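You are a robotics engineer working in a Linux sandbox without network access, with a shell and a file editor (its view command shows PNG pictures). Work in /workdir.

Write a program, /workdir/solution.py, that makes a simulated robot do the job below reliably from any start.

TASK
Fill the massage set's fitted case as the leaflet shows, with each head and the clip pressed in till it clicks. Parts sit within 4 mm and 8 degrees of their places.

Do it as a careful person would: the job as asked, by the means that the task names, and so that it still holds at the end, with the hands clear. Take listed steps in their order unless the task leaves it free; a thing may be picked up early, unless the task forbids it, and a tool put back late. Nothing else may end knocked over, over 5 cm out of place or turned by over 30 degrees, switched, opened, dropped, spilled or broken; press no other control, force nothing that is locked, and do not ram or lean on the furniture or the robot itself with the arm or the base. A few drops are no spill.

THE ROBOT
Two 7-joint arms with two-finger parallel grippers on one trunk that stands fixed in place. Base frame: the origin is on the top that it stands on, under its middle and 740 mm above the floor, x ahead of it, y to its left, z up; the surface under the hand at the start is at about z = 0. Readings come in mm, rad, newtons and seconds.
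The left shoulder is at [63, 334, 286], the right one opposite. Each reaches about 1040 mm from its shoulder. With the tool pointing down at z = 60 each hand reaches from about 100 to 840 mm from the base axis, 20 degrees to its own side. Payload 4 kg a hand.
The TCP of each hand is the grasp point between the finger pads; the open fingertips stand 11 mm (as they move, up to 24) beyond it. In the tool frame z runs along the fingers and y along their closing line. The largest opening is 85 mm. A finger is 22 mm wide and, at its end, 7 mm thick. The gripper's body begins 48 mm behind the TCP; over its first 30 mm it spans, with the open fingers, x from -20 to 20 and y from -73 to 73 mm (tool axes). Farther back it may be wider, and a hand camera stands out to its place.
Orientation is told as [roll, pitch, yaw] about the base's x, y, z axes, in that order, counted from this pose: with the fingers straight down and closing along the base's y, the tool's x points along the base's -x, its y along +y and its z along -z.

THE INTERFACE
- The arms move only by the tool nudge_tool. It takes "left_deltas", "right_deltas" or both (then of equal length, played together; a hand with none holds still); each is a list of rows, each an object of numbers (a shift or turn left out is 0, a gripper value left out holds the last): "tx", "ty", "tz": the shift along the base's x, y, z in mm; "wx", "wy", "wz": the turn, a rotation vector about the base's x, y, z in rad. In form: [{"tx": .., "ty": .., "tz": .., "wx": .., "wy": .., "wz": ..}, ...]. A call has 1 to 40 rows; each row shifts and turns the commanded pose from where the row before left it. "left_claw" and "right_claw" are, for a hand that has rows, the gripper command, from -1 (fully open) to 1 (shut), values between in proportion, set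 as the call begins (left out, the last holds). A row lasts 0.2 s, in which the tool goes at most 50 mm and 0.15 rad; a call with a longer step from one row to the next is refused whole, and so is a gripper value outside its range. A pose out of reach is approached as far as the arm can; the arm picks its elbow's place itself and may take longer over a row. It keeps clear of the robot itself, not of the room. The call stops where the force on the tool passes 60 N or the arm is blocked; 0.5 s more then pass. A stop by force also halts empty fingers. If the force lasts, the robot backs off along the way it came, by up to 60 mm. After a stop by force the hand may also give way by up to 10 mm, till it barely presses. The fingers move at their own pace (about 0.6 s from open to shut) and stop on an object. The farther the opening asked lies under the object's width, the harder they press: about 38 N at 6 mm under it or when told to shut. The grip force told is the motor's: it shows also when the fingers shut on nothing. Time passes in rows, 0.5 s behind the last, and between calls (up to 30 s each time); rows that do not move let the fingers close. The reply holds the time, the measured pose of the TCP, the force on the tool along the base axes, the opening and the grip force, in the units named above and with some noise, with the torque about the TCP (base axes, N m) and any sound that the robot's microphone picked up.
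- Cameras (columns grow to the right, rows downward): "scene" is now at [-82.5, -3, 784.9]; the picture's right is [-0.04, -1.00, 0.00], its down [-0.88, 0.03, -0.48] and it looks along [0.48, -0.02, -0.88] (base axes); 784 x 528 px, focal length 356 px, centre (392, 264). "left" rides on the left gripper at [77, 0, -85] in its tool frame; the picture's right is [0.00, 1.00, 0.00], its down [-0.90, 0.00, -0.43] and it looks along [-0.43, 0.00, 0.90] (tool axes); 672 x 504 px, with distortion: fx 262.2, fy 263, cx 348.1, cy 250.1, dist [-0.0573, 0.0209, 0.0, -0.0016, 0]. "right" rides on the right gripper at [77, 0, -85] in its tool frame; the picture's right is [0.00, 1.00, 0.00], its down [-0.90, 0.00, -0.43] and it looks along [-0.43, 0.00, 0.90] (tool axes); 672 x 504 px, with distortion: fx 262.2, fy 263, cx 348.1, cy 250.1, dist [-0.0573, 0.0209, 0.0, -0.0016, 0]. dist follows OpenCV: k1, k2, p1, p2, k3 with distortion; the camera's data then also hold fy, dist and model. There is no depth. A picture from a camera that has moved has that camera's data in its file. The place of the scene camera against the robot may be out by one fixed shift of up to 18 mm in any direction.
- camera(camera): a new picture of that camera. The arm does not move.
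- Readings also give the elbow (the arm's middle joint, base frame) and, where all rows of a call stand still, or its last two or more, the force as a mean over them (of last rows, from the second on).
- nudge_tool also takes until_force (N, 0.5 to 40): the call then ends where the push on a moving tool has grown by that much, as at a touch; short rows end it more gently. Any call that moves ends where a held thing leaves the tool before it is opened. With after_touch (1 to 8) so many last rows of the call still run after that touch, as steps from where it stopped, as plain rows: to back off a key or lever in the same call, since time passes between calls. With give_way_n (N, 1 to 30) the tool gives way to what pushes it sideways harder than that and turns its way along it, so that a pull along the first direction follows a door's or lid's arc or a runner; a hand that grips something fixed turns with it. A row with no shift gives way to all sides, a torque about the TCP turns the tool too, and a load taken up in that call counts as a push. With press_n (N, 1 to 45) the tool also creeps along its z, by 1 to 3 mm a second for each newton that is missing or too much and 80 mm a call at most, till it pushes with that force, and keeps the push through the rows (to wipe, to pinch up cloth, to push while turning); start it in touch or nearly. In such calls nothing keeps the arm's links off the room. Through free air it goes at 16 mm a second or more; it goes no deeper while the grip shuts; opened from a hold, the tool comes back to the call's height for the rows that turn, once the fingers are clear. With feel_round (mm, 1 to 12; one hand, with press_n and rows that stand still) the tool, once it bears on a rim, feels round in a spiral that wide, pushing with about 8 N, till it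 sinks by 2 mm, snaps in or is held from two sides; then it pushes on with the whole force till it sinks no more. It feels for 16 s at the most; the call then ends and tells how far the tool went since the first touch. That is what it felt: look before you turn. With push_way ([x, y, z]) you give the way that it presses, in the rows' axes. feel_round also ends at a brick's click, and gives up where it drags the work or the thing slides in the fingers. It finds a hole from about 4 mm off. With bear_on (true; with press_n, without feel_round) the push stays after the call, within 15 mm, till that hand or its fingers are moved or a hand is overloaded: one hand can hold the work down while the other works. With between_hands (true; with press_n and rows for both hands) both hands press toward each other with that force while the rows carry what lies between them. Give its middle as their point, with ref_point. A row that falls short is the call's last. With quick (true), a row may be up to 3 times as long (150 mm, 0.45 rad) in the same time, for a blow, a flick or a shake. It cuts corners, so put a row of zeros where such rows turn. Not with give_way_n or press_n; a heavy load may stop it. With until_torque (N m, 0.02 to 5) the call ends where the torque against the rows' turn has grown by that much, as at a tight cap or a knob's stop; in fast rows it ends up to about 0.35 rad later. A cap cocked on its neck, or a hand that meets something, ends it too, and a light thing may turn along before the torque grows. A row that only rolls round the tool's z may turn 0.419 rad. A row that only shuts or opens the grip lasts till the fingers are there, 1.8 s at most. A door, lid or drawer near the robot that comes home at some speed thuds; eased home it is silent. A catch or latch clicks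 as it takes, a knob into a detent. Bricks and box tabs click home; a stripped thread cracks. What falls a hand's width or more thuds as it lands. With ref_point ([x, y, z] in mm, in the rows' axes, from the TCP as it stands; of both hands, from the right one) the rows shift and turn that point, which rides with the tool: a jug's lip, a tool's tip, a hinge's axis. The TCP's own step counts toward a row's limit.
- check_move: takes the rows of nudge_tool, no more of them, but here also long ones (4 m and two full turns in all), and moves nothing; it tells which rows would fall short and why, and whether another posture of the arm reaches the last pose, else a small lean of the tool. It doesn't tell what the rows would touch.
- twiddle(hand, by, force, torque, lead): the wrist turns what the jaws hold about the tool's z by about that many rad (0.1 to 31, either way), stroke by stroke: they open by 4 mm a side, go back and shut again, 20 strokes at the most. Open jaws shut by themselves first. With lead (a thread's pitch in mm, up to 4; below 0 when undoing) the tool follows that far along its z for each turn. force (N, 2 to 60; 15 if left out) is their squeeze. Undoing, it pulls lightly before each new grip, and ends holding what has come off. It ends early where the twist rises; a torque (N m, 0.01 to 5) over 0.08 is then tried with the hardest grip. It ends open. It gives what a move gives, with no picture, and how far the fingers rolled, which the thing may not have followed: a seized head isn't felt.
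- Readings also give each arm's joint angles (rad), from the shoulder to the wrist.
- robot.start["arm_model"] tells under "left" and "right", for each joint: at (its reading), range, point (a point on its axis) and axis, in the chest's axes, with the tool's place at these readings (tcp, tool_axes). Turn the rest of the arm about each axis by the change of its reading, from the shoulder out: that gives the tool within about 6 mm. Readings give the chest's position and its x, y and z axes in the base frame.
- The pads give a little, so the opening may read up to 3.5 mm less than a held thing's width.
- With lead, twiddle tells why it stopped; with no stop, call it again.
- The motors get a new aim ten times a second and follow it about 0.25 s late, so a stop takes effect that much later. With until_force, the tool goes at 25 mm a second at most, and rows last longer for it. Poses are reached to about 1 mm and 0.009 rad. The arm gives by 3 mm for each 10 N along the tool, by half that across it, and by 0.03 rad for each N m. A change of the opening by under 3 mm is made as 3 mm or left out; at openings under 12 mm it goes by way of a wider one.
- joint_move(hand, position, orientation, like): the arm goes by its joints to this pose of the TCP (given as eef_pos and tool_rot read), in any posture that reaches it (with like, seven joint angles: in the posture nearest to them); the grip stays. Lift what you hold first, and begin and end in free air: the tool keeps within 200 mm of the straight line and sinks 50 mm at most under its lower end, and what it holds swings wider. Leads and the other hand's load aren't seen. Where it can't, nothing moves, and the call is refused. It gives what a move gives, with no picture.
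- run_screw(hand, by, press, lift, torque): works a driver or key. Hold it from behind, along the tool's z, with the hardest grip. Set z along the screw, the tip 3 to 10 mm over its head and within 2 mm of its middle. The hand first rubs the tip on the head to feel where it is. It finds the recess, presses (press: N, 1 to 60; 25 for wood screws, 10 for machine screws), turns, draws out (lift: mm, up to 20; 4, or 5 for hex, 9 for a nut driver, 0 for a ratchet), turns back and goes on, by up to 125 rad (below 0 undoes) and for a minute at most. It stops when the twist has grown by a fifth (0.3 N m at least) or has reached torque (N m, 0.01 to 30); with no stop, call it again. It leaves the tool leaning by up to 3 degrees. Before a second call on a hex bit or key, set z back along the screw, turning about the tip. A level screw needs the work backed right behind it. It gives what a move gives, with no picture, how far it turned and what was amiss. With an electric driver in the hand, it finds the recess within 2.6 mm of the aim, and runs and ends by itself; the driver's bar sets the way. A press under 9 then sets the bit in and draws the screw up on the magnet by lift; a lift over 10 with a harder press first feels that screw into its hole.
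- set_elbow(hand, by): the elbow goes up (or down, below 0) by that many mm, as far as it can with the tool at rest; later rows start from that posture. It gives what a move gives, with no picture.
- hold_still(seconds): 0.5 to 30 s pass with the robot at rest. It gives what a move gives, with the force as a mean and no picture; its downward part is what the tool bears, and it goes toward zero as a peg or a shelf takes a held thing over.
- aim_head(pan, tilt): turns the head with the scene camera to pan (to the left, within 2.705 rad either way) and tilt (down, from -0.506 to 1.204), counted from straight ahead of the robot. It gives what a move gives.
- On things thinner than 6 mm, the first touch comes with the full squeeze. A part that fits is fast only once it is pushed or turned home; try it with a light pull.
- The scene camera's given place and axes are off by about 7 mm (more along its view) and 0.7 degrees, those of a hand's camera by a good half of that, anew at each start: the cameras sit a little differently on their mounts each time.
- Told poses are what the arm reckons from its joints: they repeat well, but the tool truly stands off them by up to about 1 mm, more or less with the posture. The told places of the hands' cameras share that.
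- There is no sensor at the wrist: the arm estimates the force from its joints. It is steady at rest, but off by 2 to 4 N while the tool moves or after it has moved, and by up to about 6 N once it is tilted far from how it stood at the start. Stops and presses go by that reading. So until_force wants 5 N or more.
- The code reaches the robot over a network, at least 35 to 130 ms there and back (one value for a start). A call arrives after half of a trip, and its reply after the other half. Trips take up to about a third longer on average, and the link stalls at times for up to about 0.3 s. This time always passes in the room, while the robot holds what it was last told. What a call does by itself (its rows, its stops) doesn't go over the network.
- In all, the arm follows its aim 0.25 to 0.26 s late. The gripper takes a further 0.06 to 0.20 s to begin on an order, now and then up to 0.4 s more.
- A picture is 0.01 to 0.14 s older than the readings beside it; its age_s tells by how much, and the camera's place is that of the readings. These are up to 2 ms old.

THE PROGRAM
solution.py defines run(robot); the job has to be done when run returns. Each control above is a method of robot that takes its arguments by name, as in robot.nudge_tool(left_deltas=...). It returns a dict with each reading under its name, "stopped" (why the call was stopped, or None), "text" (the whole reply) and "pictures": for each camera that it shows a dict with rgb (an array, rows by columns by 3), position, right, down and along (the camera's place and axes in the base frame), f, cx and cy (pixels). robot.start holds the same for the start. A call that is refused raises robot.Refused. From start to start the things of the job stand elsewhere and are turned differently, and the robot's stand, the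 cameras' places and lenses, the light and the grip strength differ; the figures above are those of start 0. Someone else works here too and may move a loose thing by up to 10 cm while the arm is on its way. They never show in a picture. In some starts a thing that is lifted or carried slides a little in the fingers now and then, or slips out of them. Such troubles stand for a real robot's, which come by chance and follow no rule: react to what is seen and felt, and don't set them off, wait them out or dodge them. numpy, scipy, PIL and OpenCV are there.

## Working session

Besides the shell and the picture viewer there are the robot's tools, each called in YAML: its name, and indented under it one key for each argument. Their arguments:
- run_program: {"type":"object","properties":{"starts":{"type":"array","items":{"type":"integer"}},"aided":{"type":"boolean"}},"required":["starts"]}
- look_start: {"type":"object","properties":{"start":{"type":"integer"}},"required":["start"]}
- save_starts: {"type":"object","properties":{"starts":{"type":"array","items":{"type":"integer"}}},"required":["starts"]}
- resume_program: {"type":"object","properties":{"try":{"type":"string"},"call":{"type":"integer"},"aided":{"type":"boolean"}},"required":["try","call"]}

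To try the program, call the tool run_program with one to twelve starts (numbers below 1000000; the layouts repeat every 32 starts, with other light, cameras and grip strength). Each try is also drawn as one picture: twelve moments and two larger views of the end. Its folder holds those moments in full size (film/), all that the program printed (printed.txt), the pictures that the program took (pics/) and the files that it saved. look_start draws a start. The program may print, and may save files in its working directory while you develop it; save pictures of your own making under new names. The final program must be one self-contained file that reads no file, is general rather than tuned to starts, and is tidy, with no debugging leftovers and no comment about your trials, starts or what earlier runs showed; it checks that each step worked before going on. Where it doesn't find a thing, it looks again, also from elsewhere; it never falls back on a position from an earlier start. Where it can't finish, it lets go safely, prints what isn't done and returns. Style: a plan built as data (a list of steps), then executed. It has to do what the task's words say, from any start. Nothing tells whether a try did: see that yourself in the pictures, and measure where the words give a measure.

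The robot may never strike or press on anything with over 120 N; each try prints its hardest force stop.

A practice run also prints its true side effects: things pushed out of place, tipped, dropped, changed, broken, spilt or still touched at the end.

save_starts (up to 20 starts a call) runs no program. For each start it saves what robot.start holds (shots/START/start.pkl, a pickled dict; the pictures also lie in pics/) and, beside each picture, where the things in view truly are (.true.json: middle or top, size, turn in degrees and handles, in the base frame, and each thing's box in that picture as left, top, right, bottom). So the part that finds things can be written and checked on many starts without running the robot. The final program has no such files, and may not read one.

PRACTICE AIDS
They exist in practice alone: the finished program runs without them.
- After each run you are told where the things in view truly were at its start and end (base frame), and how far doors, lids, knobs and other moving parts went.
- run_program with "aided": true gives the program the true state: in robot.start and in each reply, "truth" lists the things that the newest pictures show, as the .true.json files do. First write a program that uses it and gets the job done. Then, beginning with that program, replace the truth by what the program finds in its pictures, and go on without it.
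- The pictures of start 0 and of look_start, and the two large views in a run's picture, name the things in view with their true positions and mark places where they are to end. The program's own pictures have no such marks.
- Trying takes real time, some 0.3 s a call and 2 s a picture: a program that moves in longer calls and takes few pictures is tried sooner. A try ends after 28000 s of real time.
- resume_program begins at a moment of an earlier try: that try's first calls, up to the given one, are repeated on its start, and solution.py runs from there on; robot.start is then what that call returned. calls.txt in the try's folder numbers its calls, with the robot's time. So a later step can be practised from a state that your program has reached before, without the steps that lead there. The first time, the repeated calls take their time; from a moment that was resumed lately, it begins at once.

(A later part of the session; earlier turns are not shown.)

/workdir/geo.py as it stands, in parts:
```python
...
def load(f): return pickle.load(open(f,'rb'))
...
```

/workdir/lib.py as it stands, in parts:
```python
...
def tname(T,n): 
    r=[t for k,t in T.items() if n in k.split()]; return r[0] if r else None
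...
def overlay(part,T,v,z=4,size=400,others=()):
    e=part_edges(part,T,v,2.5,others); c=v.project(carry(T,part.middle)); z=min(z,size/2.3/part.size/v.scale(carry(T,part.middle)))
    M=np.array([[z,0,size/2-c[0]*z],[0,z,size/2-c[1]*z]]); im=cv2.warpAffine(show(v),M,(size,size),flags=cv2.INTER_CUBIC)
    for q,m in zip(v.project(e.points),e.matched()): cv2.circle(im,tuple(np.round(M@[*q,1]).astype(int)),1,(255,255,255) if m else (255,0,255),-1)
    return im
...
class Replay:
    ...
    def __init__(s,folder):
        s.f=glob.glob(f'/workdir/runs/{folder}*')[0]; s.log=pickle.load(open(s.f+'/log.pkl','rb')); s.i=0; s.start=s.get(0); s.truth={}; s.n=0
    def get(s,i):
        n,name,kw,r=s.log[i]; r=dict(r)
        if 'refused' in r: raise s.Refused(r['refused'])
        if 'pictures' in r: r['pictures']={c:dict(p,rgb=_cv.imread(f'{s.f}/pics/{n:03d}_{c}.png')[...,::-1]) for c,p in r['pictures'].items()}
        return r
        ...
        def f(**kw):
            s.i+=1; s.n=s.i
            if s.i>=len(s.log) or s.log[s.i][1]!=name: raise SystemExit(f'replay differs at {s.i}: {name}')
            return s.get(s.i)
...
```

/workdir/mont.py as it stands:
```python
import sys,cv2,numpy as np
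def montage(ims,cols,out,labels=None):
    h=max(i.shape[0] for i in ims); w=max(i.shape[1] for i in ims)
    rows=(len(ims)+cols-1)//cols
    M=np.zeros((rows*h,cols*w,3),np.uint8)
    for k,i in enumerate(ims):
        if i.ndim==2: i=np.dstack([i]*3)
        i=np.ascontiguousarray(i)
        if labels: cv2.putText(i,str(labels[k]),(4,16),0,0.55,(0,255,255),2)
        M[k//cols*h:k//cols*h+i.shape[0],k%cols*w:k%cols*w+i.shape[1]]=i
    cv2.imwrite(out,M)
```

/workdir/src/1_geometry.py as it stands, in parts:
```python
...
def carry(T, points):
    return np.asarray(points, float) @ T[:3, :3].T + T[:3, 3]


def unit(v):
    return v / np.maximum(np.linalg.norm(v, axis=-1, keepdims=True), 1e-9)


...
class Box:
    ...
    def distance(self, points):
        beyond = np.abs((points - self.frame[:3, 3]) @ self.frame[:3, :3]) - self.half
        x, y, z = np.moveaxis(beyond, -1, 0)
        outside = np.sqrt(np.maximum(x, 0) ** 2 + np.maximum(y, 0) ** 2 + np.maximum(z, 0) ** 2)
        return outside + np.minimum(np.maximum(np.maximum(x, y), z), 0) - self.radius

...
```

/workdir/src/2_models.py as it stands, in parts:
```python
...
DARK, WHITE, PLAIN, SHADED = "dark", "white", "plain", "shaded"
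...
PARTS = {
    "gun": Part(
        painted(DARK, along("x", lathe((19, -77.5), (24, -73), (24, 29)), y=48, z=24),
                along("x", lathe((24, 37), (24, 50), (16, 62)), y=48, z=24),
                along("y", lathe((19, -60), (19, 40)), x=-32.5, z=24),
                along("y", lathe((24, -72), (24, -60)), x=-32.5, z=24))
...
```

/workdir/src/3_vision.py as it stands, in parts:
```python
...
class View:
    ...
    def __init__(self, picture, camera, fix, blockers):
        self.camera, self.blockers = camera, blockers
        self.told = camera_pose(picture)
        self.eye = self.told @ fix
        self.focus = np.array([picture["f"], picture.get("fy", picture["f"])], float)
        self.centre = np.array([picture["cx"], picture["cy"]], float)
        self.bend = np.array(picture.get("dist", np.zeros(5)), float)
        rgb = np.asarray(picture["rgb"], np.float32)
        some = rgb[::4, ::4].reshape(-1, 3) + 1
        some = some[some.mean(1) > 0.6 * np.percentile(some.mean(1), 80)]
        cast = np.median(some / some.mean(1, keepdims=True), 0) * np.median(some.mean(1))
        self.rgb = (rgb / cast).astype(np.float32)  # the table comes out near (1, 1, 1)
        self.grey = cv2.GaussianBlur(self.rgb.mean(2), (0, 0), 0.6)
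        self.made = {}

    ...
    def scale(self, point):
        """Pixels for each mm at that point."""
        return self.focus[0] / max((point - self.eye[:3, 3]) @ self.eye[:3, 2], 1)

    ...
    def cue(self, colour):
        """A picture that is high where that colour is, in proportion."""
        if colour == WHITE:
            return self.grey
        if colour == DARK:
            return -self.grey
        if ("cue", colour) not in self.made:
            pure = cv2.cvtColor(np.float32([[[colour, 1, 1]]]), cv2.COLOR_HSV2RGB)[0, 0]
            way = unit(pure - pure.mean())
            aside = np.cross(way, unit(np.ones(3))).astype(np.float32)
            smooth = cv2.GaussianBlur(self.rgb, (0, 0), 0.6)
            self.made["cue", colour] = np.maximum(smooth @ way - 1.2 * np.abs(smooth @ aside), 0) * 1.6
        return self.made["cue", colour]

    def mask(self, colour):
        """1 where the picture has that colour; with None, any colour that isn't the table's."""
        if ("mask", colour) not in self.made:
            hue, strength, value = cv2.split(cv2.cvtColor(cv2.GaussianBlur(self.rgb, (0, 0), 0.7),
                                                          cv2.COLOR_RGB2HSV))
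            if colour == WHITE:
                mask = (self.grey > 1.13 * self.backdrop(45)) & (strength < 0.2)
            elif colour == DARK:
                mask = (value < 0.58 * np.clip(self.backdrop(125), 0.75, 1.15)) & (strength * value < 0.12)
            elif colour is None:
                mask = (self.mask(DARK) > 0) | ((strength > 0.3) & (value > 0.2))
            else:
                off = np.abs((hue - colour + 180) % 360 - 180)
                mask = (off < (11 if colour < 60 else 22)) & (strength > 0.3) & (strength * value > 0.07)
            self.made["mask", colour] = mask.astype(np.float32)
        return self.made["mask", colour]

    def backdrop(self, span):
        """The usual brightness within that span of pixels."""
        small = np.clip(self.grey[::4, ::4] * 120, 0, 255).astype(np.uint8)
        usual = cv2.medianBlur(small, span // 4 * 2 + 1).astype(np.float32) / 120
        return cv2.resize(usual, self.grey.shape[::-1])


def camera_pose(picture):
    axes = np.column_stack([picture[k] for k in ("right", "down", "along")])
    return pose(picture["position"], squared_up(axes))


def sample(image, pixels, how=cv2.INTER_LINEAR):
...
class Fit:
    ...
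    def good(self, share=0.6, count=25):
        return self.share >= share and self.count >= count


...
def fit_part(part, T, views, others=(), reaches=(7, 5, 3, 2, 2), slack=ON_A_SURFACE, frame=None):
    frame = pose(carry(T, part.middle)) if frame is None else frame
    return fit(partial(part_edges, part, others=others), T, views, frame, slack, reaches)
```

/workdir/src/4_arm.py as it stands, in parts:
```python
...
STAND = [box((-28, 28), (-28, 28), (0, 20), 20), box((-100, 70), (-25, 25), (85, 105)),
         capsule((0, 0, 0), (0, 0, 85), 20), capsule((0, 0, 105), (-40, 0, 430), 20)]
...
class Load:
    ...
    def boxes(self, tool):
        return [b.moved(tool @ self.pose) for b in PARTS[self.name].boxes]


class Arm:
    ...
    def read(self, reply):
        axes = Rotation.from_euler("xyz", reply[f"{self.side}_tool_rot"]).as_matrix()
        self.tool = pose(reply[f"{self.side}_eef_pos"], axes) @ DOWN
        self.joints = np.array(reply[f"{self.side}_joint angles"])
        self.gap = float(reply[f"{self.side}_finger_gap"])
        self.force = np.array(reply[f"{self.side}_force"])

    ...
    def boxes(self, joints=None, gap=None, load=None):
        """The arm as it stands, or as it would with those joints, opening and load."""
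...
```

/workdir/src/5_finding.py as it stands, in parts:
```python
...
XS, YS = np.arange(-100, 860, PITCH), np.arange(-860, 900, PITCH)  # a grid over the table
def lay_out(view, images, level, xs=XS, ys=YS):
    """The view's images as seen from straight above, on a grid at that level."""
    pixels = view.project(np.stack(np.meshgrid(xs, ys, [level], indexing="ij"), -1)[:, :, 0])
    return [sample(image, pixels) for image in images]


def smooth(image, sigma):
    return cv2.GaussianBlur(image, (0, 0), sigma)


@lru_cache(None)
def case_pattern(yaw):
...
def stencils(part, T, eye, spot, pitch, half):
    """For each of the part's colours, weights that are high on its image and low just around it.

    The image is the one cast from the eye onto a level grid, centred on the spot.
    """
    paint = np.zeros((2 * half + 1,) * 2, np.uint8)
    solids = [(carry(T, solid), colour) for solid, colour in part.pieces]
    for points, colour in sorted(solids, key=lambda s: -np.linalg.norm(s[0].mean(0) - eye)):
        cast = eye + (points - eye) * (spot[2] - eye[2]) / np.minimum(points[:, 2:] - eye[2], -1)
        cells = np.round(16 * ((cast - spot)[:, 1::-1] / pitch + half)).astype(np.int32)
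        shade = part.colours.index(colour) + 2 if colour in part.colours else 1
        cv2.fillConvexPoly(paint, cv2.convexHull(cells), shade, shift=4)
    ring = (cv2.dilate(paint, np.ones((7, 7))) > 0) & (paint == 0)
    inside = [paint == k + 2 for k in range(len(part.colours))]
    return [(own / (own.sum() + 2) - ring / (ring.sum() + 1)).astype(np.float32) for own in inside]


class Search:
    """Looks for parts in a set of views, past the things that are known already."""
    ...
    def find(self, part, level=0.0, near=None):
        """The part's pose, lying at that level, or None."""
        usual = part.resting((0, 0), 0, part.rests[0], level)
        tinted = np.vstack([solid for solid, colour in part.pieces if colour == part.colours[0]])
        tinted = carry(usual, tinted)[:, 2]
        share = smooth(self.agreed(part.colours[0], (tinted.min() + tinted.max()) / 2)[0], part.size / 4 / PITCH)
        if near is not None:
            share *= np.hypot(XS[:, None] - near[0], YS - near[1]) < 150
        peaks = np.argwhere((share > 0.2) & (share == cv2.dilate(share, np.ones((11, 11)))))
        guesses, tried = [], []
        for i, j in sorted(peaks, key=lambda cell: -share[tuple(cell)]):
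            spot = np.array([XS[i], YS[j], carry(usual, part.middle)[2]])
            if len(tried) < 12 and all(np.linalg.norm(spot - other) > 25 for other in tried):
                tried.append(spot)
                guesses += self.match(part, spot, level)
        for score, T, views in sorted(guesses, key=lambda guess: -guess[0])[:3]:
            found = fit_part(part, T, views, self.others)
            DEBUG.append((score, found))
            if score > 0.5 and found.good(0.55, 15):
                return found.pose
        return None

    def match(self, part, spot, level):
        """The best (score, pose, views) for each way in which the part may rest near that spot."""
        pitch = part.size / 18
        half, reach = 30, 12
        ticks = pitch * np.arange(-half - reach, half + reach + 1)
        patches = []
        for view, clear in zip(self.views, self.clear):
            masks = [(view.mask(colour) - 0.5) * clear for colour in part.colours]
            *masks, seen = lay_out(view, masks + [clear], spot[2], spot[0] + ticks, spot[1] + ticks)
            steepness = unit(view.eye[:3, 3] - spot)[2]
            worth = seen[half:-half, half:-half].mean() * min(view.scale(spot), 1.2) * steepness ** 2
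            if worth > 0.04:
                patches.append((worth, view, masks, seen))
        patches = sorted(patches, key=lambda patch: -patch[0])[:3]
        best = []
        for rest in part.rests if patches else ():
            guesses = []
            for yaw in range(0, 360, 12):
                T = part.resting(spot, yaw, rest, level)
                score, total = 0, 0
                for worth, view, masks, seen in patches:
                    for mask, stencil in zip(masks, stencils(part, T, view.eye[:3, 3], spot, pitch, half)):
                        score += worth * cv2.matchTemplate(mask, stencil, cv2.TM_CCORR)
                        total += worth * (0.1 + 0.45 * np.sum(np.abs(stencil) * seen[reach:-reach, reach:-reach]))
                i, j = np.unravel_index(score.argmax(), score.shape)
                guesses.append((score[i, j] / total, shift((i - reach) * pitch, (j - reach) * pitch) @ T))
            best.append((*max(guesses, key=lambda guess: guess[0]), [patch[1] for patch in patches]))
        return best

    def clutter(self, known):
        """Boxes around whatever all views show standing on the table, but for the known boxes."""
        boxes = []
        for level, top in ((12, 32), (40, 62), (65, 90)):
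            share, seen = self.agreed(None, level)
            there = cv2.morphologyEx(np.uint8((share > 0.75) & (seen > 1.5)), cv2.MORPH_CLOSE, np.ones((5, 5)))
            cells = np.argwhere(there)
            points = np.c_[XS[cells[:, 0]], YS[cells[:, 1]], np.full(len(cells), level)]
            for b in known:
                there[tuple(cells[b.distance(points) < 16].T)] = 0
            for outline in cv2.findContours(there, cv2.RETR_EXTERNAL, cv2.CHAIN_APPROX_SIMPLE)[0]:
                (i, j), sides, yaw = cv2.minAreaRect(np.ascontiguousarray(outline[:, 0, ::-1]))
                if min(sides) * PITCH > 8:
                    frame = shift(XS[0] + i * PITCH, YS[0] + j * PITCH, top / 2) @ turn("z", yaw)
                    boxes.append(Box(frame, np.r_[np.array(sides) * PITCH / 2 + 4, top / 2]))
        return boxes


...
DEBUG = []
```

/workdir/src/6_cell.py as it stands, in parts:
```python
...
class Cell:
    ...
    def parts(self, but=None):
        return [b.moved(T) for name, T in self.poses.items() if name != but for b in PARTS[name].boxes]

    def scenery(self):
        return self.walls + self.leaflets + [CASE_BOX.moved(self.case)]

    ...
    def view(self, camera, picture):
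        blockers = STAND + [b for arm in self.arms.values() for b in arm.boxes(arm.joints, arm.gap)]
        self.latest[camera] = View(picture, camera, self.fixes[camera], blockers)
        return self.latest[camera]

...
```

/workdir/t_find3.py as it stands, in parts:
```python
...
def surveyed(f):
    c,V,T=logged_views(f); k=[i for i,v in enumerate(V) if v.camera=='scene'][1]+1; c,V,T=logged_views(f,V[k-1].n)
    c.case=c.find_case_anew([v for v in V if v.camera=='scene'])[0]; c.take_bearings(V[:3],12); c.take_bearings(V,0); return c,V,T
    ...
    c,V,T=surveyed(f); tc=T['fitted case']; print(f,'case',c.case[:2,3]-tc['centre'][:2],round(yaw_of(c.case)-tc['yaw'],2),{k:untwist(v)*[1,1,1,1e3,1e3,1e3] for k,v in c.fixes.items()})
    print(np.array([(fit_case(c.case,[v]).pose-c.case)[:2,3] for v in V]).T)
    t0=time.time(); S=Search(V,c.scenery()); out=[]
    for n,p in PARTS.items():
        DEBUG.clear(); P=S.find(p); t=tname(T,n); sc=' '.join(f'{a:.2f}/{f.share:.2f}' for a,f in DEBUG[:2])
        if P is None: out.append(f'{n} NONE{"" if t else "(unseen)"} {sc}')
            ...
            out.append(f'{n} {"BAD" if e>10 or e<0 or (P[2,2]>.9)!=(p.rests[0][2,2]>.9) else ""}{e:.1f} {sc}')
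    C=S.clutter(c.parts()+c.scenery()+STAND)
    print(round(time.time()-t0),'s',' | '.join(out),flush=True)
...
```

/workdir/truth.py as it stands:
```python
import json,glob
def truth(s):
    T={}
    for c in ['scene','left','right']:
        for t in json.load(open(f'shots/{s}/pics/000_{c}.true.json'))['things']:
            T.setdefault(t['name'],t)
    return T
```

View /workdir/tmp/a.png

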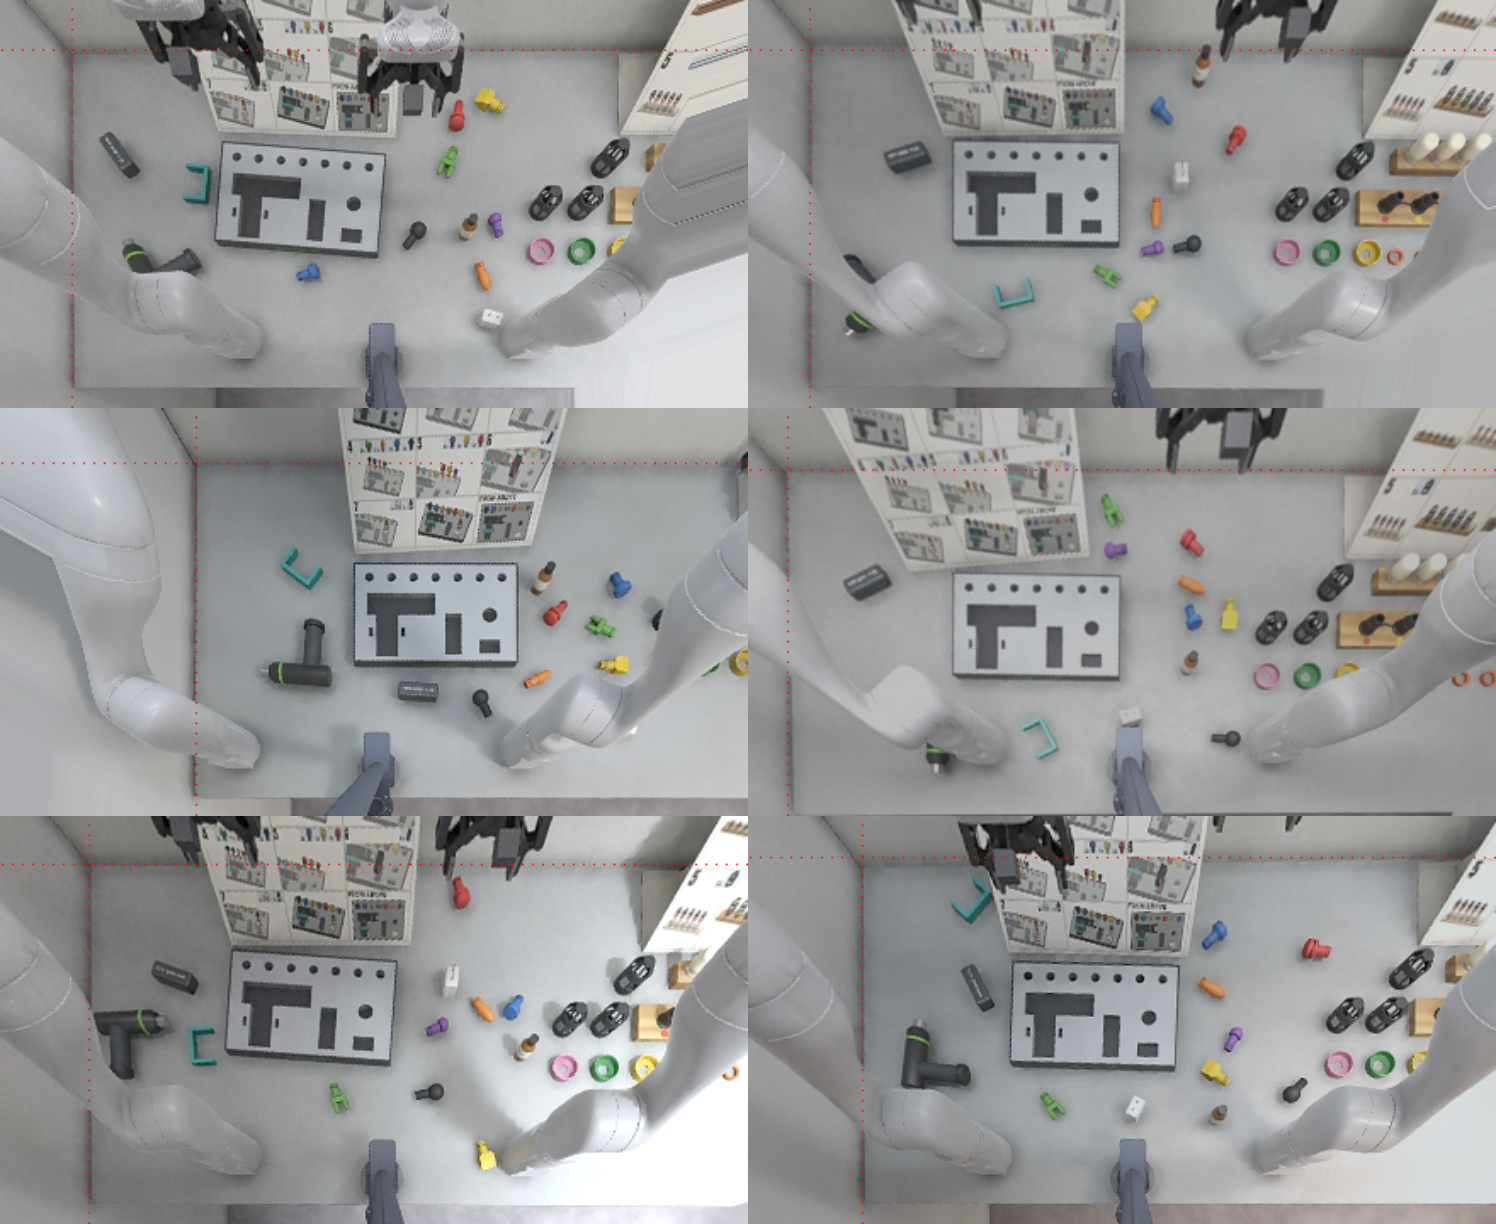

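```bash
cd /workdir && ls runs/010_start0/pics/*.png | xargs -n1 basename | tr '\n' ' '; head -8 runs/010_start0/calls.txt; ls runs/008_start1/pics/*.png | xargs -n1 basename | tr '\n' ' '; python -c "
import pickle
L=pickle.load(open('runs/010_start0/log.pkl','rb'))
print([(n,a,k.get('camera',k.get('hand'))) for n,a,k,r in L][:12]); print(L[2][3]['text'][:300])"
```

```text
000_left.png 000_right.png 000_scene.png 003_left.png 006_left.png 009_left.png 012_left.png 016_right.png 019_right.png 022_right.png 025_right.png 028_left.png 030_right.png 033_right.png 035_left.png 037_right.png 040_left.png 042_left.png 045_right.png 046_scene.png 1 5.6 s joint_move
2 5.7 s camera
3 11.0 s joint_move
4 11.1 s camera
5 16.5 s joint_move
6 16.6 s camera
7 21.9 s joint_move
8 22.0 s camera
000_left.png 000_right.png 000_scene.png 002_scene.png 007_right.png 009_right.png 013_right.png 015_right.png 021_left.png 022_right.png 025_right.png 030_left.png 031_right.png 037_left.png 052_left.png 055_left.png 057_scene.png 062_right.png 064_right.png 067_right.png 070_right.png 076_left.png 077_right.png 080_right.png 085_left.png 086_right.png 092_left.png 106_left.png 109_left.png [(0, 'start', None), (1, 'joint_move', 'left'), (2, 'camera', 'left'), (3, 'joint_move', 'left'), (4, 'camera', 'left'), (5, 'joint_move', 'left'), (6, 'camera', 'left'), (7, 'joint_move', 'left'), (8, 'camera', 'left'), (9, 'joint_move', 'left'), (10, 'joint_move', 'right'), (11, 'camera', 'right')]
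taken
```

```bash
cd /workdir && python - <<'E'
s=open('lib.py').read()
s=s.replace("s.i=0; s.start=s.get(0)","s.i=0; fs=sorted((f for f in glob.glob(s.f+'/pics/*.png') if '/000_' not in f),key=lambda f:int(f.split('/')[-1].split('_')[0])); s.files=dict(zip([n for n,a,k,r in s.log if a=='camera'][::-1],fs[::-1])); s.start=s.get(0)")
s=s.replace("_cv.imread(f'{s.f}/pics/{n:03d}_{c}.png')","_cv.imread(s.files[n] if n else f'{s.f}/pics/000_{c}.png')")
open('lib.py','w').write(s)
E
python t_find3.py 010_start0 010_start4 010_start8
```

```text
010_start0 case [-0.14 -0.8 ] -0.48 {'scene': array([ 1.35, -2.26,  6.48, -2.51, 14.87, -1.04]), 'left': array([ 4.19,  4.79, -3.14,  1.32, -0.77, -4.73]), 'right': array([ 0.02, -1.46,  3.5 , -1.82, -0.58, -4.5 ])}
[[ 0.02 -0.51  0.77 -0.11  0.26 -0.05 -0.45  0.37 -0.1   0.03 -0.16 -0.   -0.   -0.   -0.   -0.    1.17  0.38  0.22  0.02]
 [ 0.1   0.5  -0.58 -0.18 -0.12 -0.24 -0.02 -0.06  0.01  0.34  0.11  0.    0.    0.    0.    0.    0.2   0.19  1.28  0.09]]
9 s gun 0.8 0.85/0.90 | clip 1.2 0.74/0.80 | ball 0.8 0.87/1.00 | flat 1.2 0.89/0.91 | bullet 2.7 0.90/0.95 | fork 1.7 0.82/0.95 | cushion 1.0 0.90/0.94 | wedge 0.8 0.82/0.97 | dome 2.4 0.83/0.92 | battery BAD207.9 0.67/0.61 | charger 0.9 0.88/0.97 | bottle 1.1 0.59/0.83
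010_start4 case [ 0.26 -0.66] -0.04 {'scene': array([ -1.55,   4.17, -14.82,  -7.56,   9.72, -10.1 ]), 'left': array([ 0.39, -1.29, -5.12,  0.33,  3.65,  5.32]), 'right': array([ 1.16,  4.69, -3.18, -4.21, -0.15, -4.3 ])}
[[ 0.07 -0.01  0.74  0.67  0.52  0.54  0.53 -0.52 -0.01  0.06 -0.08 -0.    0.21 -0.    0.29  0.37 -0.    0.38 -0.    0.02]
 [ 0.09 -0.09  0.23  0.22  0.03  0.27  0.22 -0.54 -0.91 -0.99 -0.52  0.   -0.14  0.   -0.14  0.15  0.   -0.12  0.    0.1 ]]
10 s gun 1.0 0.84/0.88 | clip 1.4 0.87/0.94 | ball 0.6 0.85/1.00 | flat 0.7 0.88/0.94 | bullet 0.6 0.83/0.99 | fork 0.5 0.86/0.98 | cushion 1.0 0.83/0.99 | wedge 0.7 0.92/1.00 | dome 0.7 0.81/0.99 | battery 0.6 0.54/0.98 | charger 1.3 0.85/0.28 0.81/0.97 | bottle 0.4 0.72/0.85
010_start8 case [ 0.13 -0.2 ] 0.04 {'scene': array([  8.58,  -2.94, -11.52, -18.45,   2.1 ,   3.43]), 'left': array([ -0.27,   0.3 , -11.81,  -1.85,  -1.83,  -2.01]), 'right': array([-2.97,  1.23, -1.08,  3.92,  0.3 ,  8.55])}
[[ 0.15 -0.04 -0.67 -0.51 -0.44 -0.61 -0.49  0.68  0.92  0.66  0.67  0.    0.3   1.09  0.    0.    0.94  0.49  0.2   0.13]
 [ 0.09  0.05 -0.69  0.07 -0.25 -0.28 -0.19  0.18  0.12 -0.02  0.27  0.   -0.68 -0.32  0.    0.   -1.58  1.02 -0.29  0.08]]
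12 s gun 2.1 0.79/0.71 | clip 2.4 0.84/0.97 | ball 0.6 0.89/0.96 | flat 0.8 0.86/0.98 | bullet 1.4 0.86/1.00 | fork 2.1 0.83/0.96 | cushion 1.3 0.87/0.97 | wedge 0.6 0.78/0.94 | dome 1.5 0.75/0.97 | battery 0.5 0.56/0.51 0.56/0.82 | charger NONE 0.72/0.30 0.56/0.26 | bottle NONE 0.63/0.50 0.57/0.53
```

View /workdir/tmp/a.png

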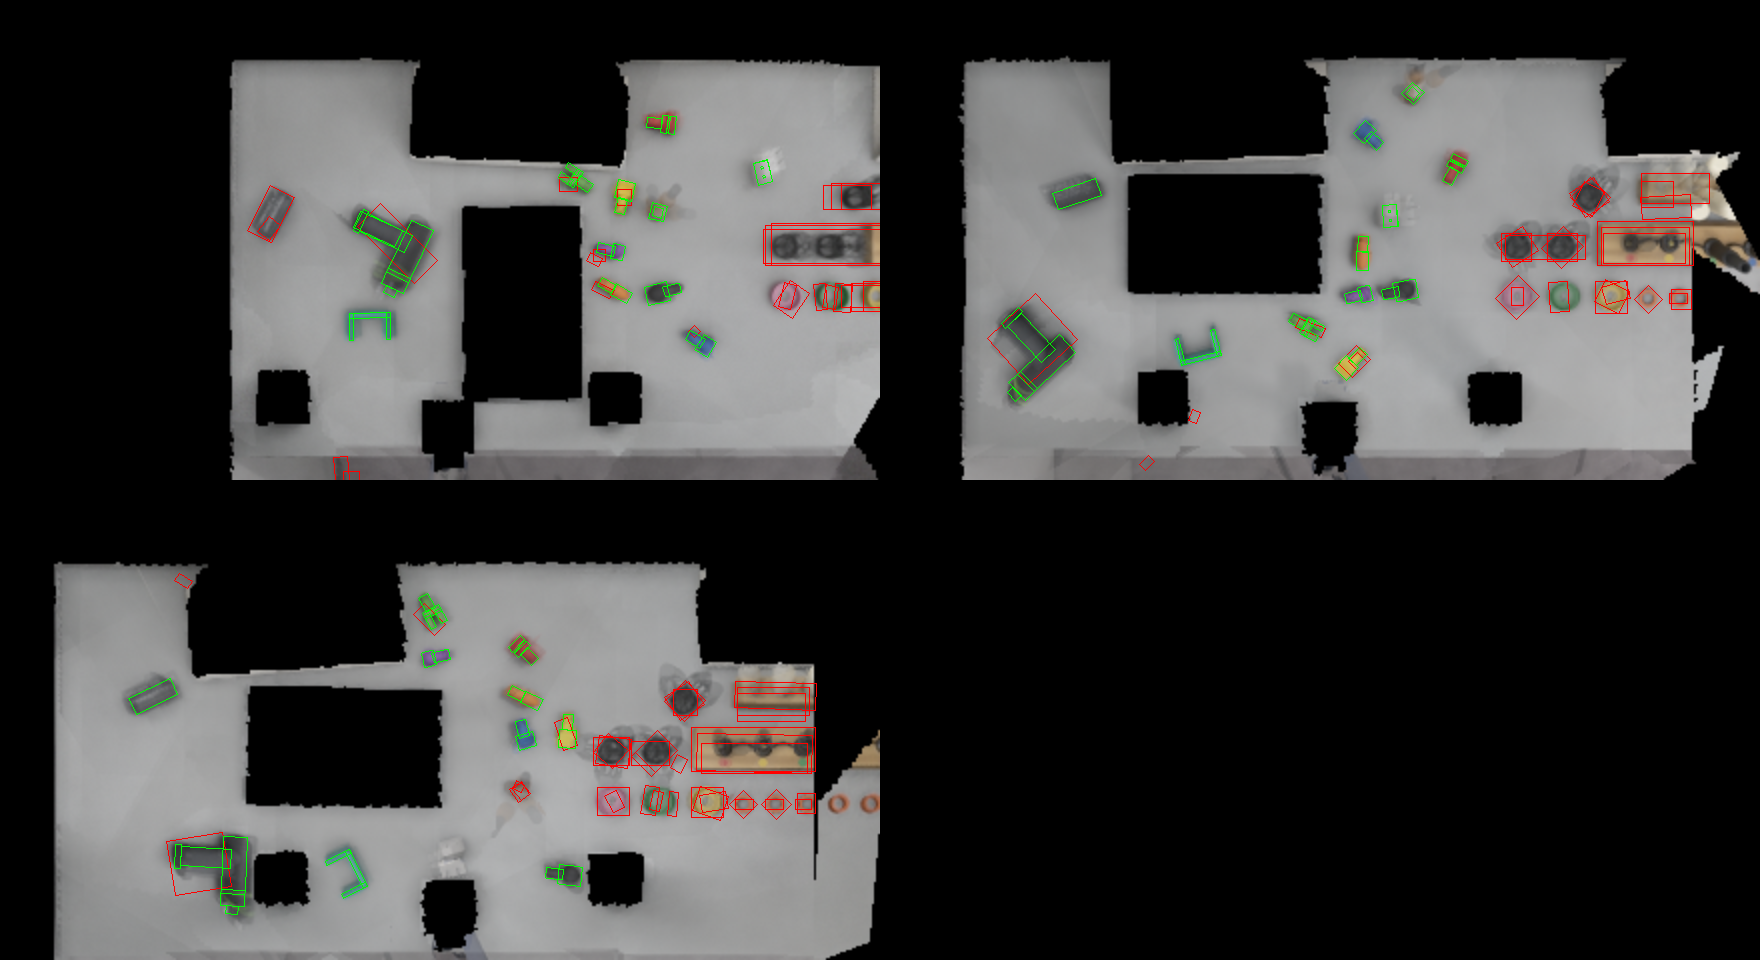

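```bash
cd /workdir && cat > t_look.py <<'E'
from t_find3 import *
ims=[]
for f,n in [('010_start0','battery'),('010_start4','battery'),('010_start8','charger'),('010_start8','bottle'),('010_start0','bottle')]:
    c,V,T=surveyed(f); S=Search(V,c.scenery()); t=tname(T,n); p=PARTS[n]
    sc,P,vs=S.match(p,np.array(t['centre']),0)[0]; F=fit_part(p,P,vs,S.others); print(f,n,sc,carry(P,p.middle)-t['centre'],carry(F.pose,p.middle)-t['centre'],F.share,[v.camera for v in vs])
    for v in (vs*3)[:3]:
        ims.append(overlay(p,F.pose,v,z=9,size=250)); w=copy.copy(v); w.rgb=np.dstack([v.mask(p.colours[0]),v.mask(p.colours[-1]),v.mask(p.colours[-1])*0])*.6+.1; ims.append(overlay(p,F.pose,w,z=9,size=250))
montage(ims,6,'tmp/a.png')
E
python t_look.py
```

```text
010_start0 battery 0.3802313440472399 [ 2.78  8.35 -0.5 ] [ 2.6   5.66 -0.53] 0.5271565495207667 ['left', 'left', 'left']
010_start4 battery 0.5432578960471142 [ 0.   0.  -0.5] [ 0.58 -0.09 -0.74] 0.9709302325581395 ['left', 'left', 'left']
010_start8 charger 0.6260585323002147 [0. 0. 0.] [0.95 0.44 0.21] 0.9807692307692307 ['right', 'right', 'scene']
010_start8 bottle 0.3983310988714385 [ 0.   0.  -0.5] [-0.02  0.07 -0.34] 0.8055555555555556 ['right', 'right', 'right']
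010_start0 bottle 0.6010511482091335 [ 0.    2.27 -0.5 ] [-0.44  1.05 -0.32] 0.832 ['right', 'right', 'right']
```

View /workdir/tmp/a.png

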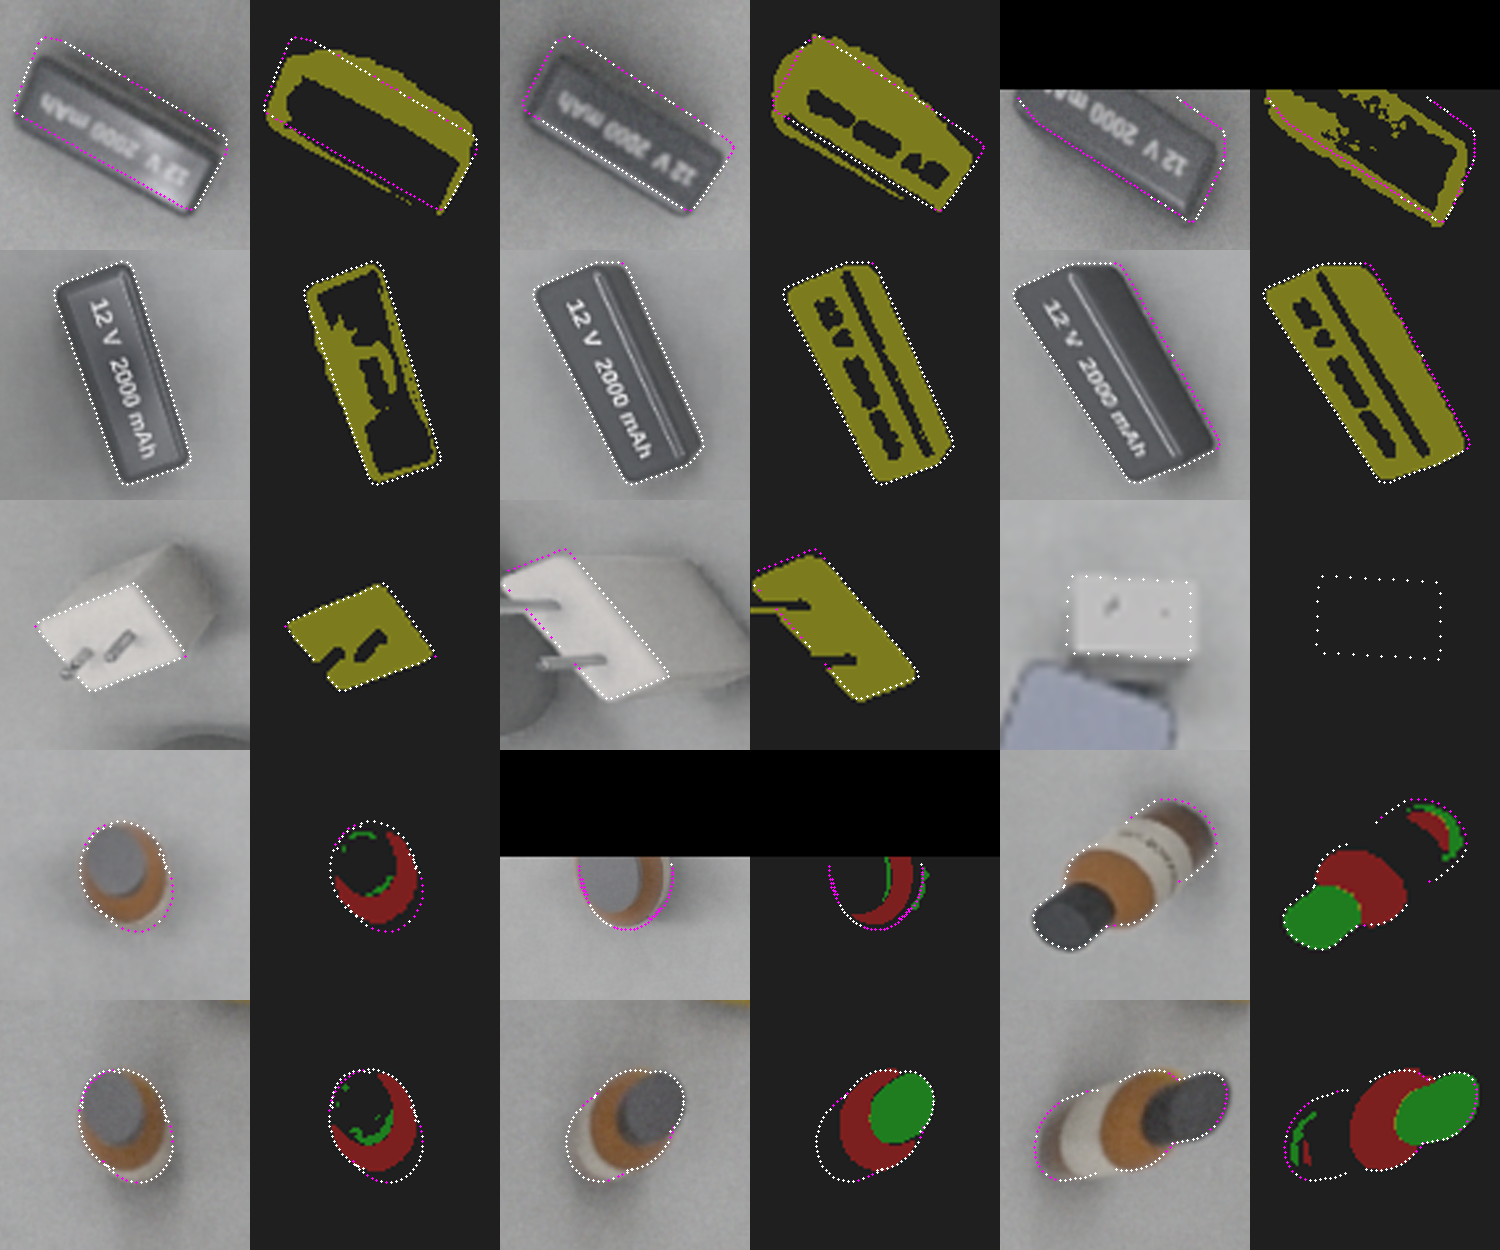

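```bash
cd /workdir && python - <<'E'
s=open('src/3_vision.py').read()
a=s.index('    def mask(self'); b=s.index('def camera_pose')
s=s[:a]+'''    def mask(self, colour):
        """From 0 to 1, how surely each pixel has that colour; with None, any that isn't the table's."""
        if ("mask", colour) not in self.made:
            hue, strength, value = cv2.split(cv2.cvtColor(smooth(self.rgb, 0.7), cv2.COLOR_RGB2HSV))
            if colour == WHITE:
                mask = np.clip((self.grey / self.backdrop(120) - 1.04) / 0.09, 0, 1) * (strength < 0.2)
            elif colour == DARK:
                mask = np.clip((0.82 - value / self.backdrop(220)) / 0.27, 0, 1) * (strength * value < 0.12)
            elif colour is None:
                mask = (self.mask(DARK) > 0.85) | ((strength > 0.3) & (value > 0.2))
            else:
                off = np.abs((hue - colour + 180) % 360 - 180)
                mask = (off < (11 if colour < 60 else 22)) & (strength > 0.3) & (strength * value > 0.07)
            self.made["mask", colour] = mask.astype(np.float32)
        return self.made["mask", colour]

    def backdrop(self, span):
        """The usual brightness within about that span of mm."""
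        small = np.clip(self.grey[::4, ::4] * 120, 0, 255).astype(np.uint8)
        window = int(span * self.focus[0] / max(self.eye[2, 3] - 40, 120) / 8) * 2 + 1
        usual = cv2.medianBlur(small, window).astype(np.float32) / 120
        return cv2.resize(np.maximum(usual, 0.5), self.grey.shape[::-1])


def smooth(image, sigma):
    return cv2.GaussianBlur(image, (0, 0), sigma)


'''+s[b:]
s=s.replace("cv2.GaussianBlur(self.rgb.mean(2), (0, 0), 0.6)","smooth(self.rgb.mean(2), 0.6)")
s=s.replace('''            smooth = cv2.GaussianBlur(self.rgb, (0, 0), 0.6)
            self.made["cue", colour] = np.maximum(smooth @ way - 1.2 * np.abs(smooth @ aside), 0) * 1.6''','''            rgb = smooth(self.rgb, 0.6)
            self.made["cue", colour] = np.maximum(rgb @ way - 1.2 * np.abs(rgb @ aside), 0) * 1.6''')
open('src/3_vision.py','w').write(s)
s=open('src/5_finding.py').read()
s=s.replace('''def smooth(image, sigma):
    return cv2.GaussianBlur(image, (0, 0), sigma)


''','')
s=s.replace('''    ring = (cv2.dilate(paint, np.ones((7, 7))) > 0) & (paint == 0)
    inside = [paint == k + 2 for k in range(len(part.colours))]
''','''    ring = (cv2.dilate(paint, np.ones((5, 5))) > 0) & (paint == 0)
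    rim = cv2.erode(paint, np.ones((5, 5))) == 0
    inside = [(paint == k + 2) * (1 + 2 * rim) for k in range(len(part.colours))]
''')
a=s.index("        for score, T, views in sorted(guesses"); b=s.index("    def match(")
s=s[:a]+'''        best, worth = None, 0.3
        for score, T, views in sorted(guesses, key=lambda guess: -guess[0])[:5]:
            found = fit_part(part, T, views, self.others)
            DEBUG.append((score, found))
            if score * found.share > worth and found.good(0.5, 20):
                best, worth = found.pose, score * found.share
        return best

'''+s[b:]
s=s.replace('''            masks = [(view.mask(colour) - 0.5) * clear for colour in part.colours]
            *masks, seen = lay_out(view, masks + [clear], spot[2], spot[0] + ticks, spot[1] + ticks)
            steepness = unit(view.eye[:3, 3] - spot)[2]
            worth = seen[half:-half, half:-half].mean() * min(view.scale(spot), 1.2) * steepness ** 2
            if worth > 0.04:
                patches.append((worth, view, masks, seen))
        patches = sorted(patches, key=lambda patch: -patch[0])[:3]
''','''            seen, *masks = lay_out(view, [clear, *map(view.mask, part.colours)], spot[2],
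                                   spot[0] + ticks, spot[1] + ticks)
            ray = view.eye[:3, 3] - spot
            worth = seen[half:-half, half:-half].mean() ** 2 * min(view.focus[0] * ray[2] / (ray @ ray), 0.8)
            if worth > 0.04:
                patches.append((worth, view, [(mask - 0.5) * seen for mask in masks], seen))
        patches = sorted(patches, key=lambda patch: -patch[0])[:4]
''')
s=s.replace('''    def clutter(self, known):
        """Boxes around whatever all views show standing on the table, but for the known boxes."""''','''    def clutter(self):
        """Boxes around whatever else the views agree to stand on the table."""''')
s=s.replace('''            cells = np.argwhere(there)
            points = np.c_[XS[cells[:, 0]], YS[cells[:, 1]], np.full(len(cells), level)]
            for b in known:
                there[tuple(cells[b.distance(points) < 16].T)] = 0
''','''            cells = np.argwhere(there)
            points = np.c_[XS[cells[:, 0]], YS[cells[:, 1]], np.full(len(cells), 12)]
            for b in (*self.others, *STAND):
                there[tuple(cells[b.distance(points) < 14].T)] = 0
''')
open('src/5_finding.py','w').write(s)
s=open('t_find3.py').read()
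s=s.replace("C=S.clutter(c.parts()+c.scenery()+STAND)","C=Search(V,c.parts()+c.scenery()).clutter()").replace("for a,f in DEBUG[:2])","for a,f in sorted(DEBUG,key=lambda d:-d[0]*d[1].share)[:2])").replace("    print(np.array([(fit","    0 and print(np.array([(fit")
open('t_find3.py','w').write(s)
E
python t_find3.py 010_start0 010_start4 010_start8
```

```text
010_start0 case [-0.14 -0.8 ] -0.48 {'scene': array([ 1.35, -2.26,  6.48, -2.51, 14.87, -1.04]), 'left': array([ 4.19,  4.79, -3.14,  1.32, -0.77, -4.73]), 'right': array([ 0.02, -1.46,  3.5 , -1.82, -0.58, -4.5 ])}
17 s gun 0.6 0.78/0.85 0.36/0.29 | clip 0.9 0.62/0.81 0.64/0.78 | ball 0.8 0.70/0.95 0.35/0.41 | flat 1.3 0.82/0.87 0.31/0.14 | bullet 3.2 0.86/0.98 0.35/0.45 | fork 1.2 0.73/0.95 0.41/0.25 | cushion 1.0 0.82/0.95 0.37/0.25 | wedge 0.8 0.77/0.92 0.33/0.41 | dome 2.3 0.69/0.91 0.30/0.28 | battery 0.6 0.42/0.81 0.50/0.58 | charger 0.9 0.85/0.97 0.58/0.43 | bottle 1.0 0.58/0.84 0.27/0.25
010_start4 case [ 0.26 -0.66] -0.04 {'scene': array([ -1.55,   4.17, -14.82,  -7.56,   9.72, -10.1 ]), 'left': array([ 0.39, -1.29, -5.12,  0.33,  3.65,  5.32]), 'right': array([ 1.16,  4.69, -3.18, -4.21, -0.15, -4.3 ])}
20 s gun 1.1 0.73/0.87 0.45/0.53 | clip 1.2 0.78/0.94 0.72/0.94 | ball 0.6 0.62/1.00 0.55/0.69 | flat 0.8 0.79/0.93 0.19/0.50 | bullet 0.8 0.72/0.99 0.67/0.69 | fork 0.4 0.74/0.98 0.22/0.25 | cushion 1.0 0.74/0.98 0.37/0.40 | wedge 0.7 0.86/1.00 0.41/0.37 | dome 0.7 0.67/0.98 0.36/0.30 | battery 0.6 0.61/0.97 0.38/0.60 | charger 1.1 0.76/0.97 0.68/0.58 | bottle 0.4 0.58/0.84 0.31/0.65
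010_start8 case [ 0.13 -0.2 ] 0.04 {'scene': array([  8.58,  -2.94, -11.52, -18.45,   2.1 ,   3.43]), 'left': array([ -0.27,   0.3 , -11.81,  -1.85,  -1.83,  -2.01]), 'right': array([-2.97,  1.23, -1.08,  3.92,  0.3 ,  8.55])}
19 s gun 2.3 0.78/0.73 0.53/0.31 | clip 1.8 0.80/0.97 0.69/0.98 | ball 0.5 0.67/0.93 0.63/0.43 | flat 0.9 0.76/0.98 0.34/0.25 | bullet 1.4 0.76/0.99 0.50/0.53 | fork 2.0 0.74/0.96 0.41/0.37 | cushion 1.2 0.78/0.96 0.26/0.19 | wedge 0.8 0.73/0.95 0.31/0.36 | dome 1.3 0.71/0.96 0.43/0.36 | battery 0.4 0.55/0.85 0.54/0.83 | charger 1.1 0.74/0.98 0.68/0.30 | bottle NONE 0.62/0.49 0.53/0.44
```

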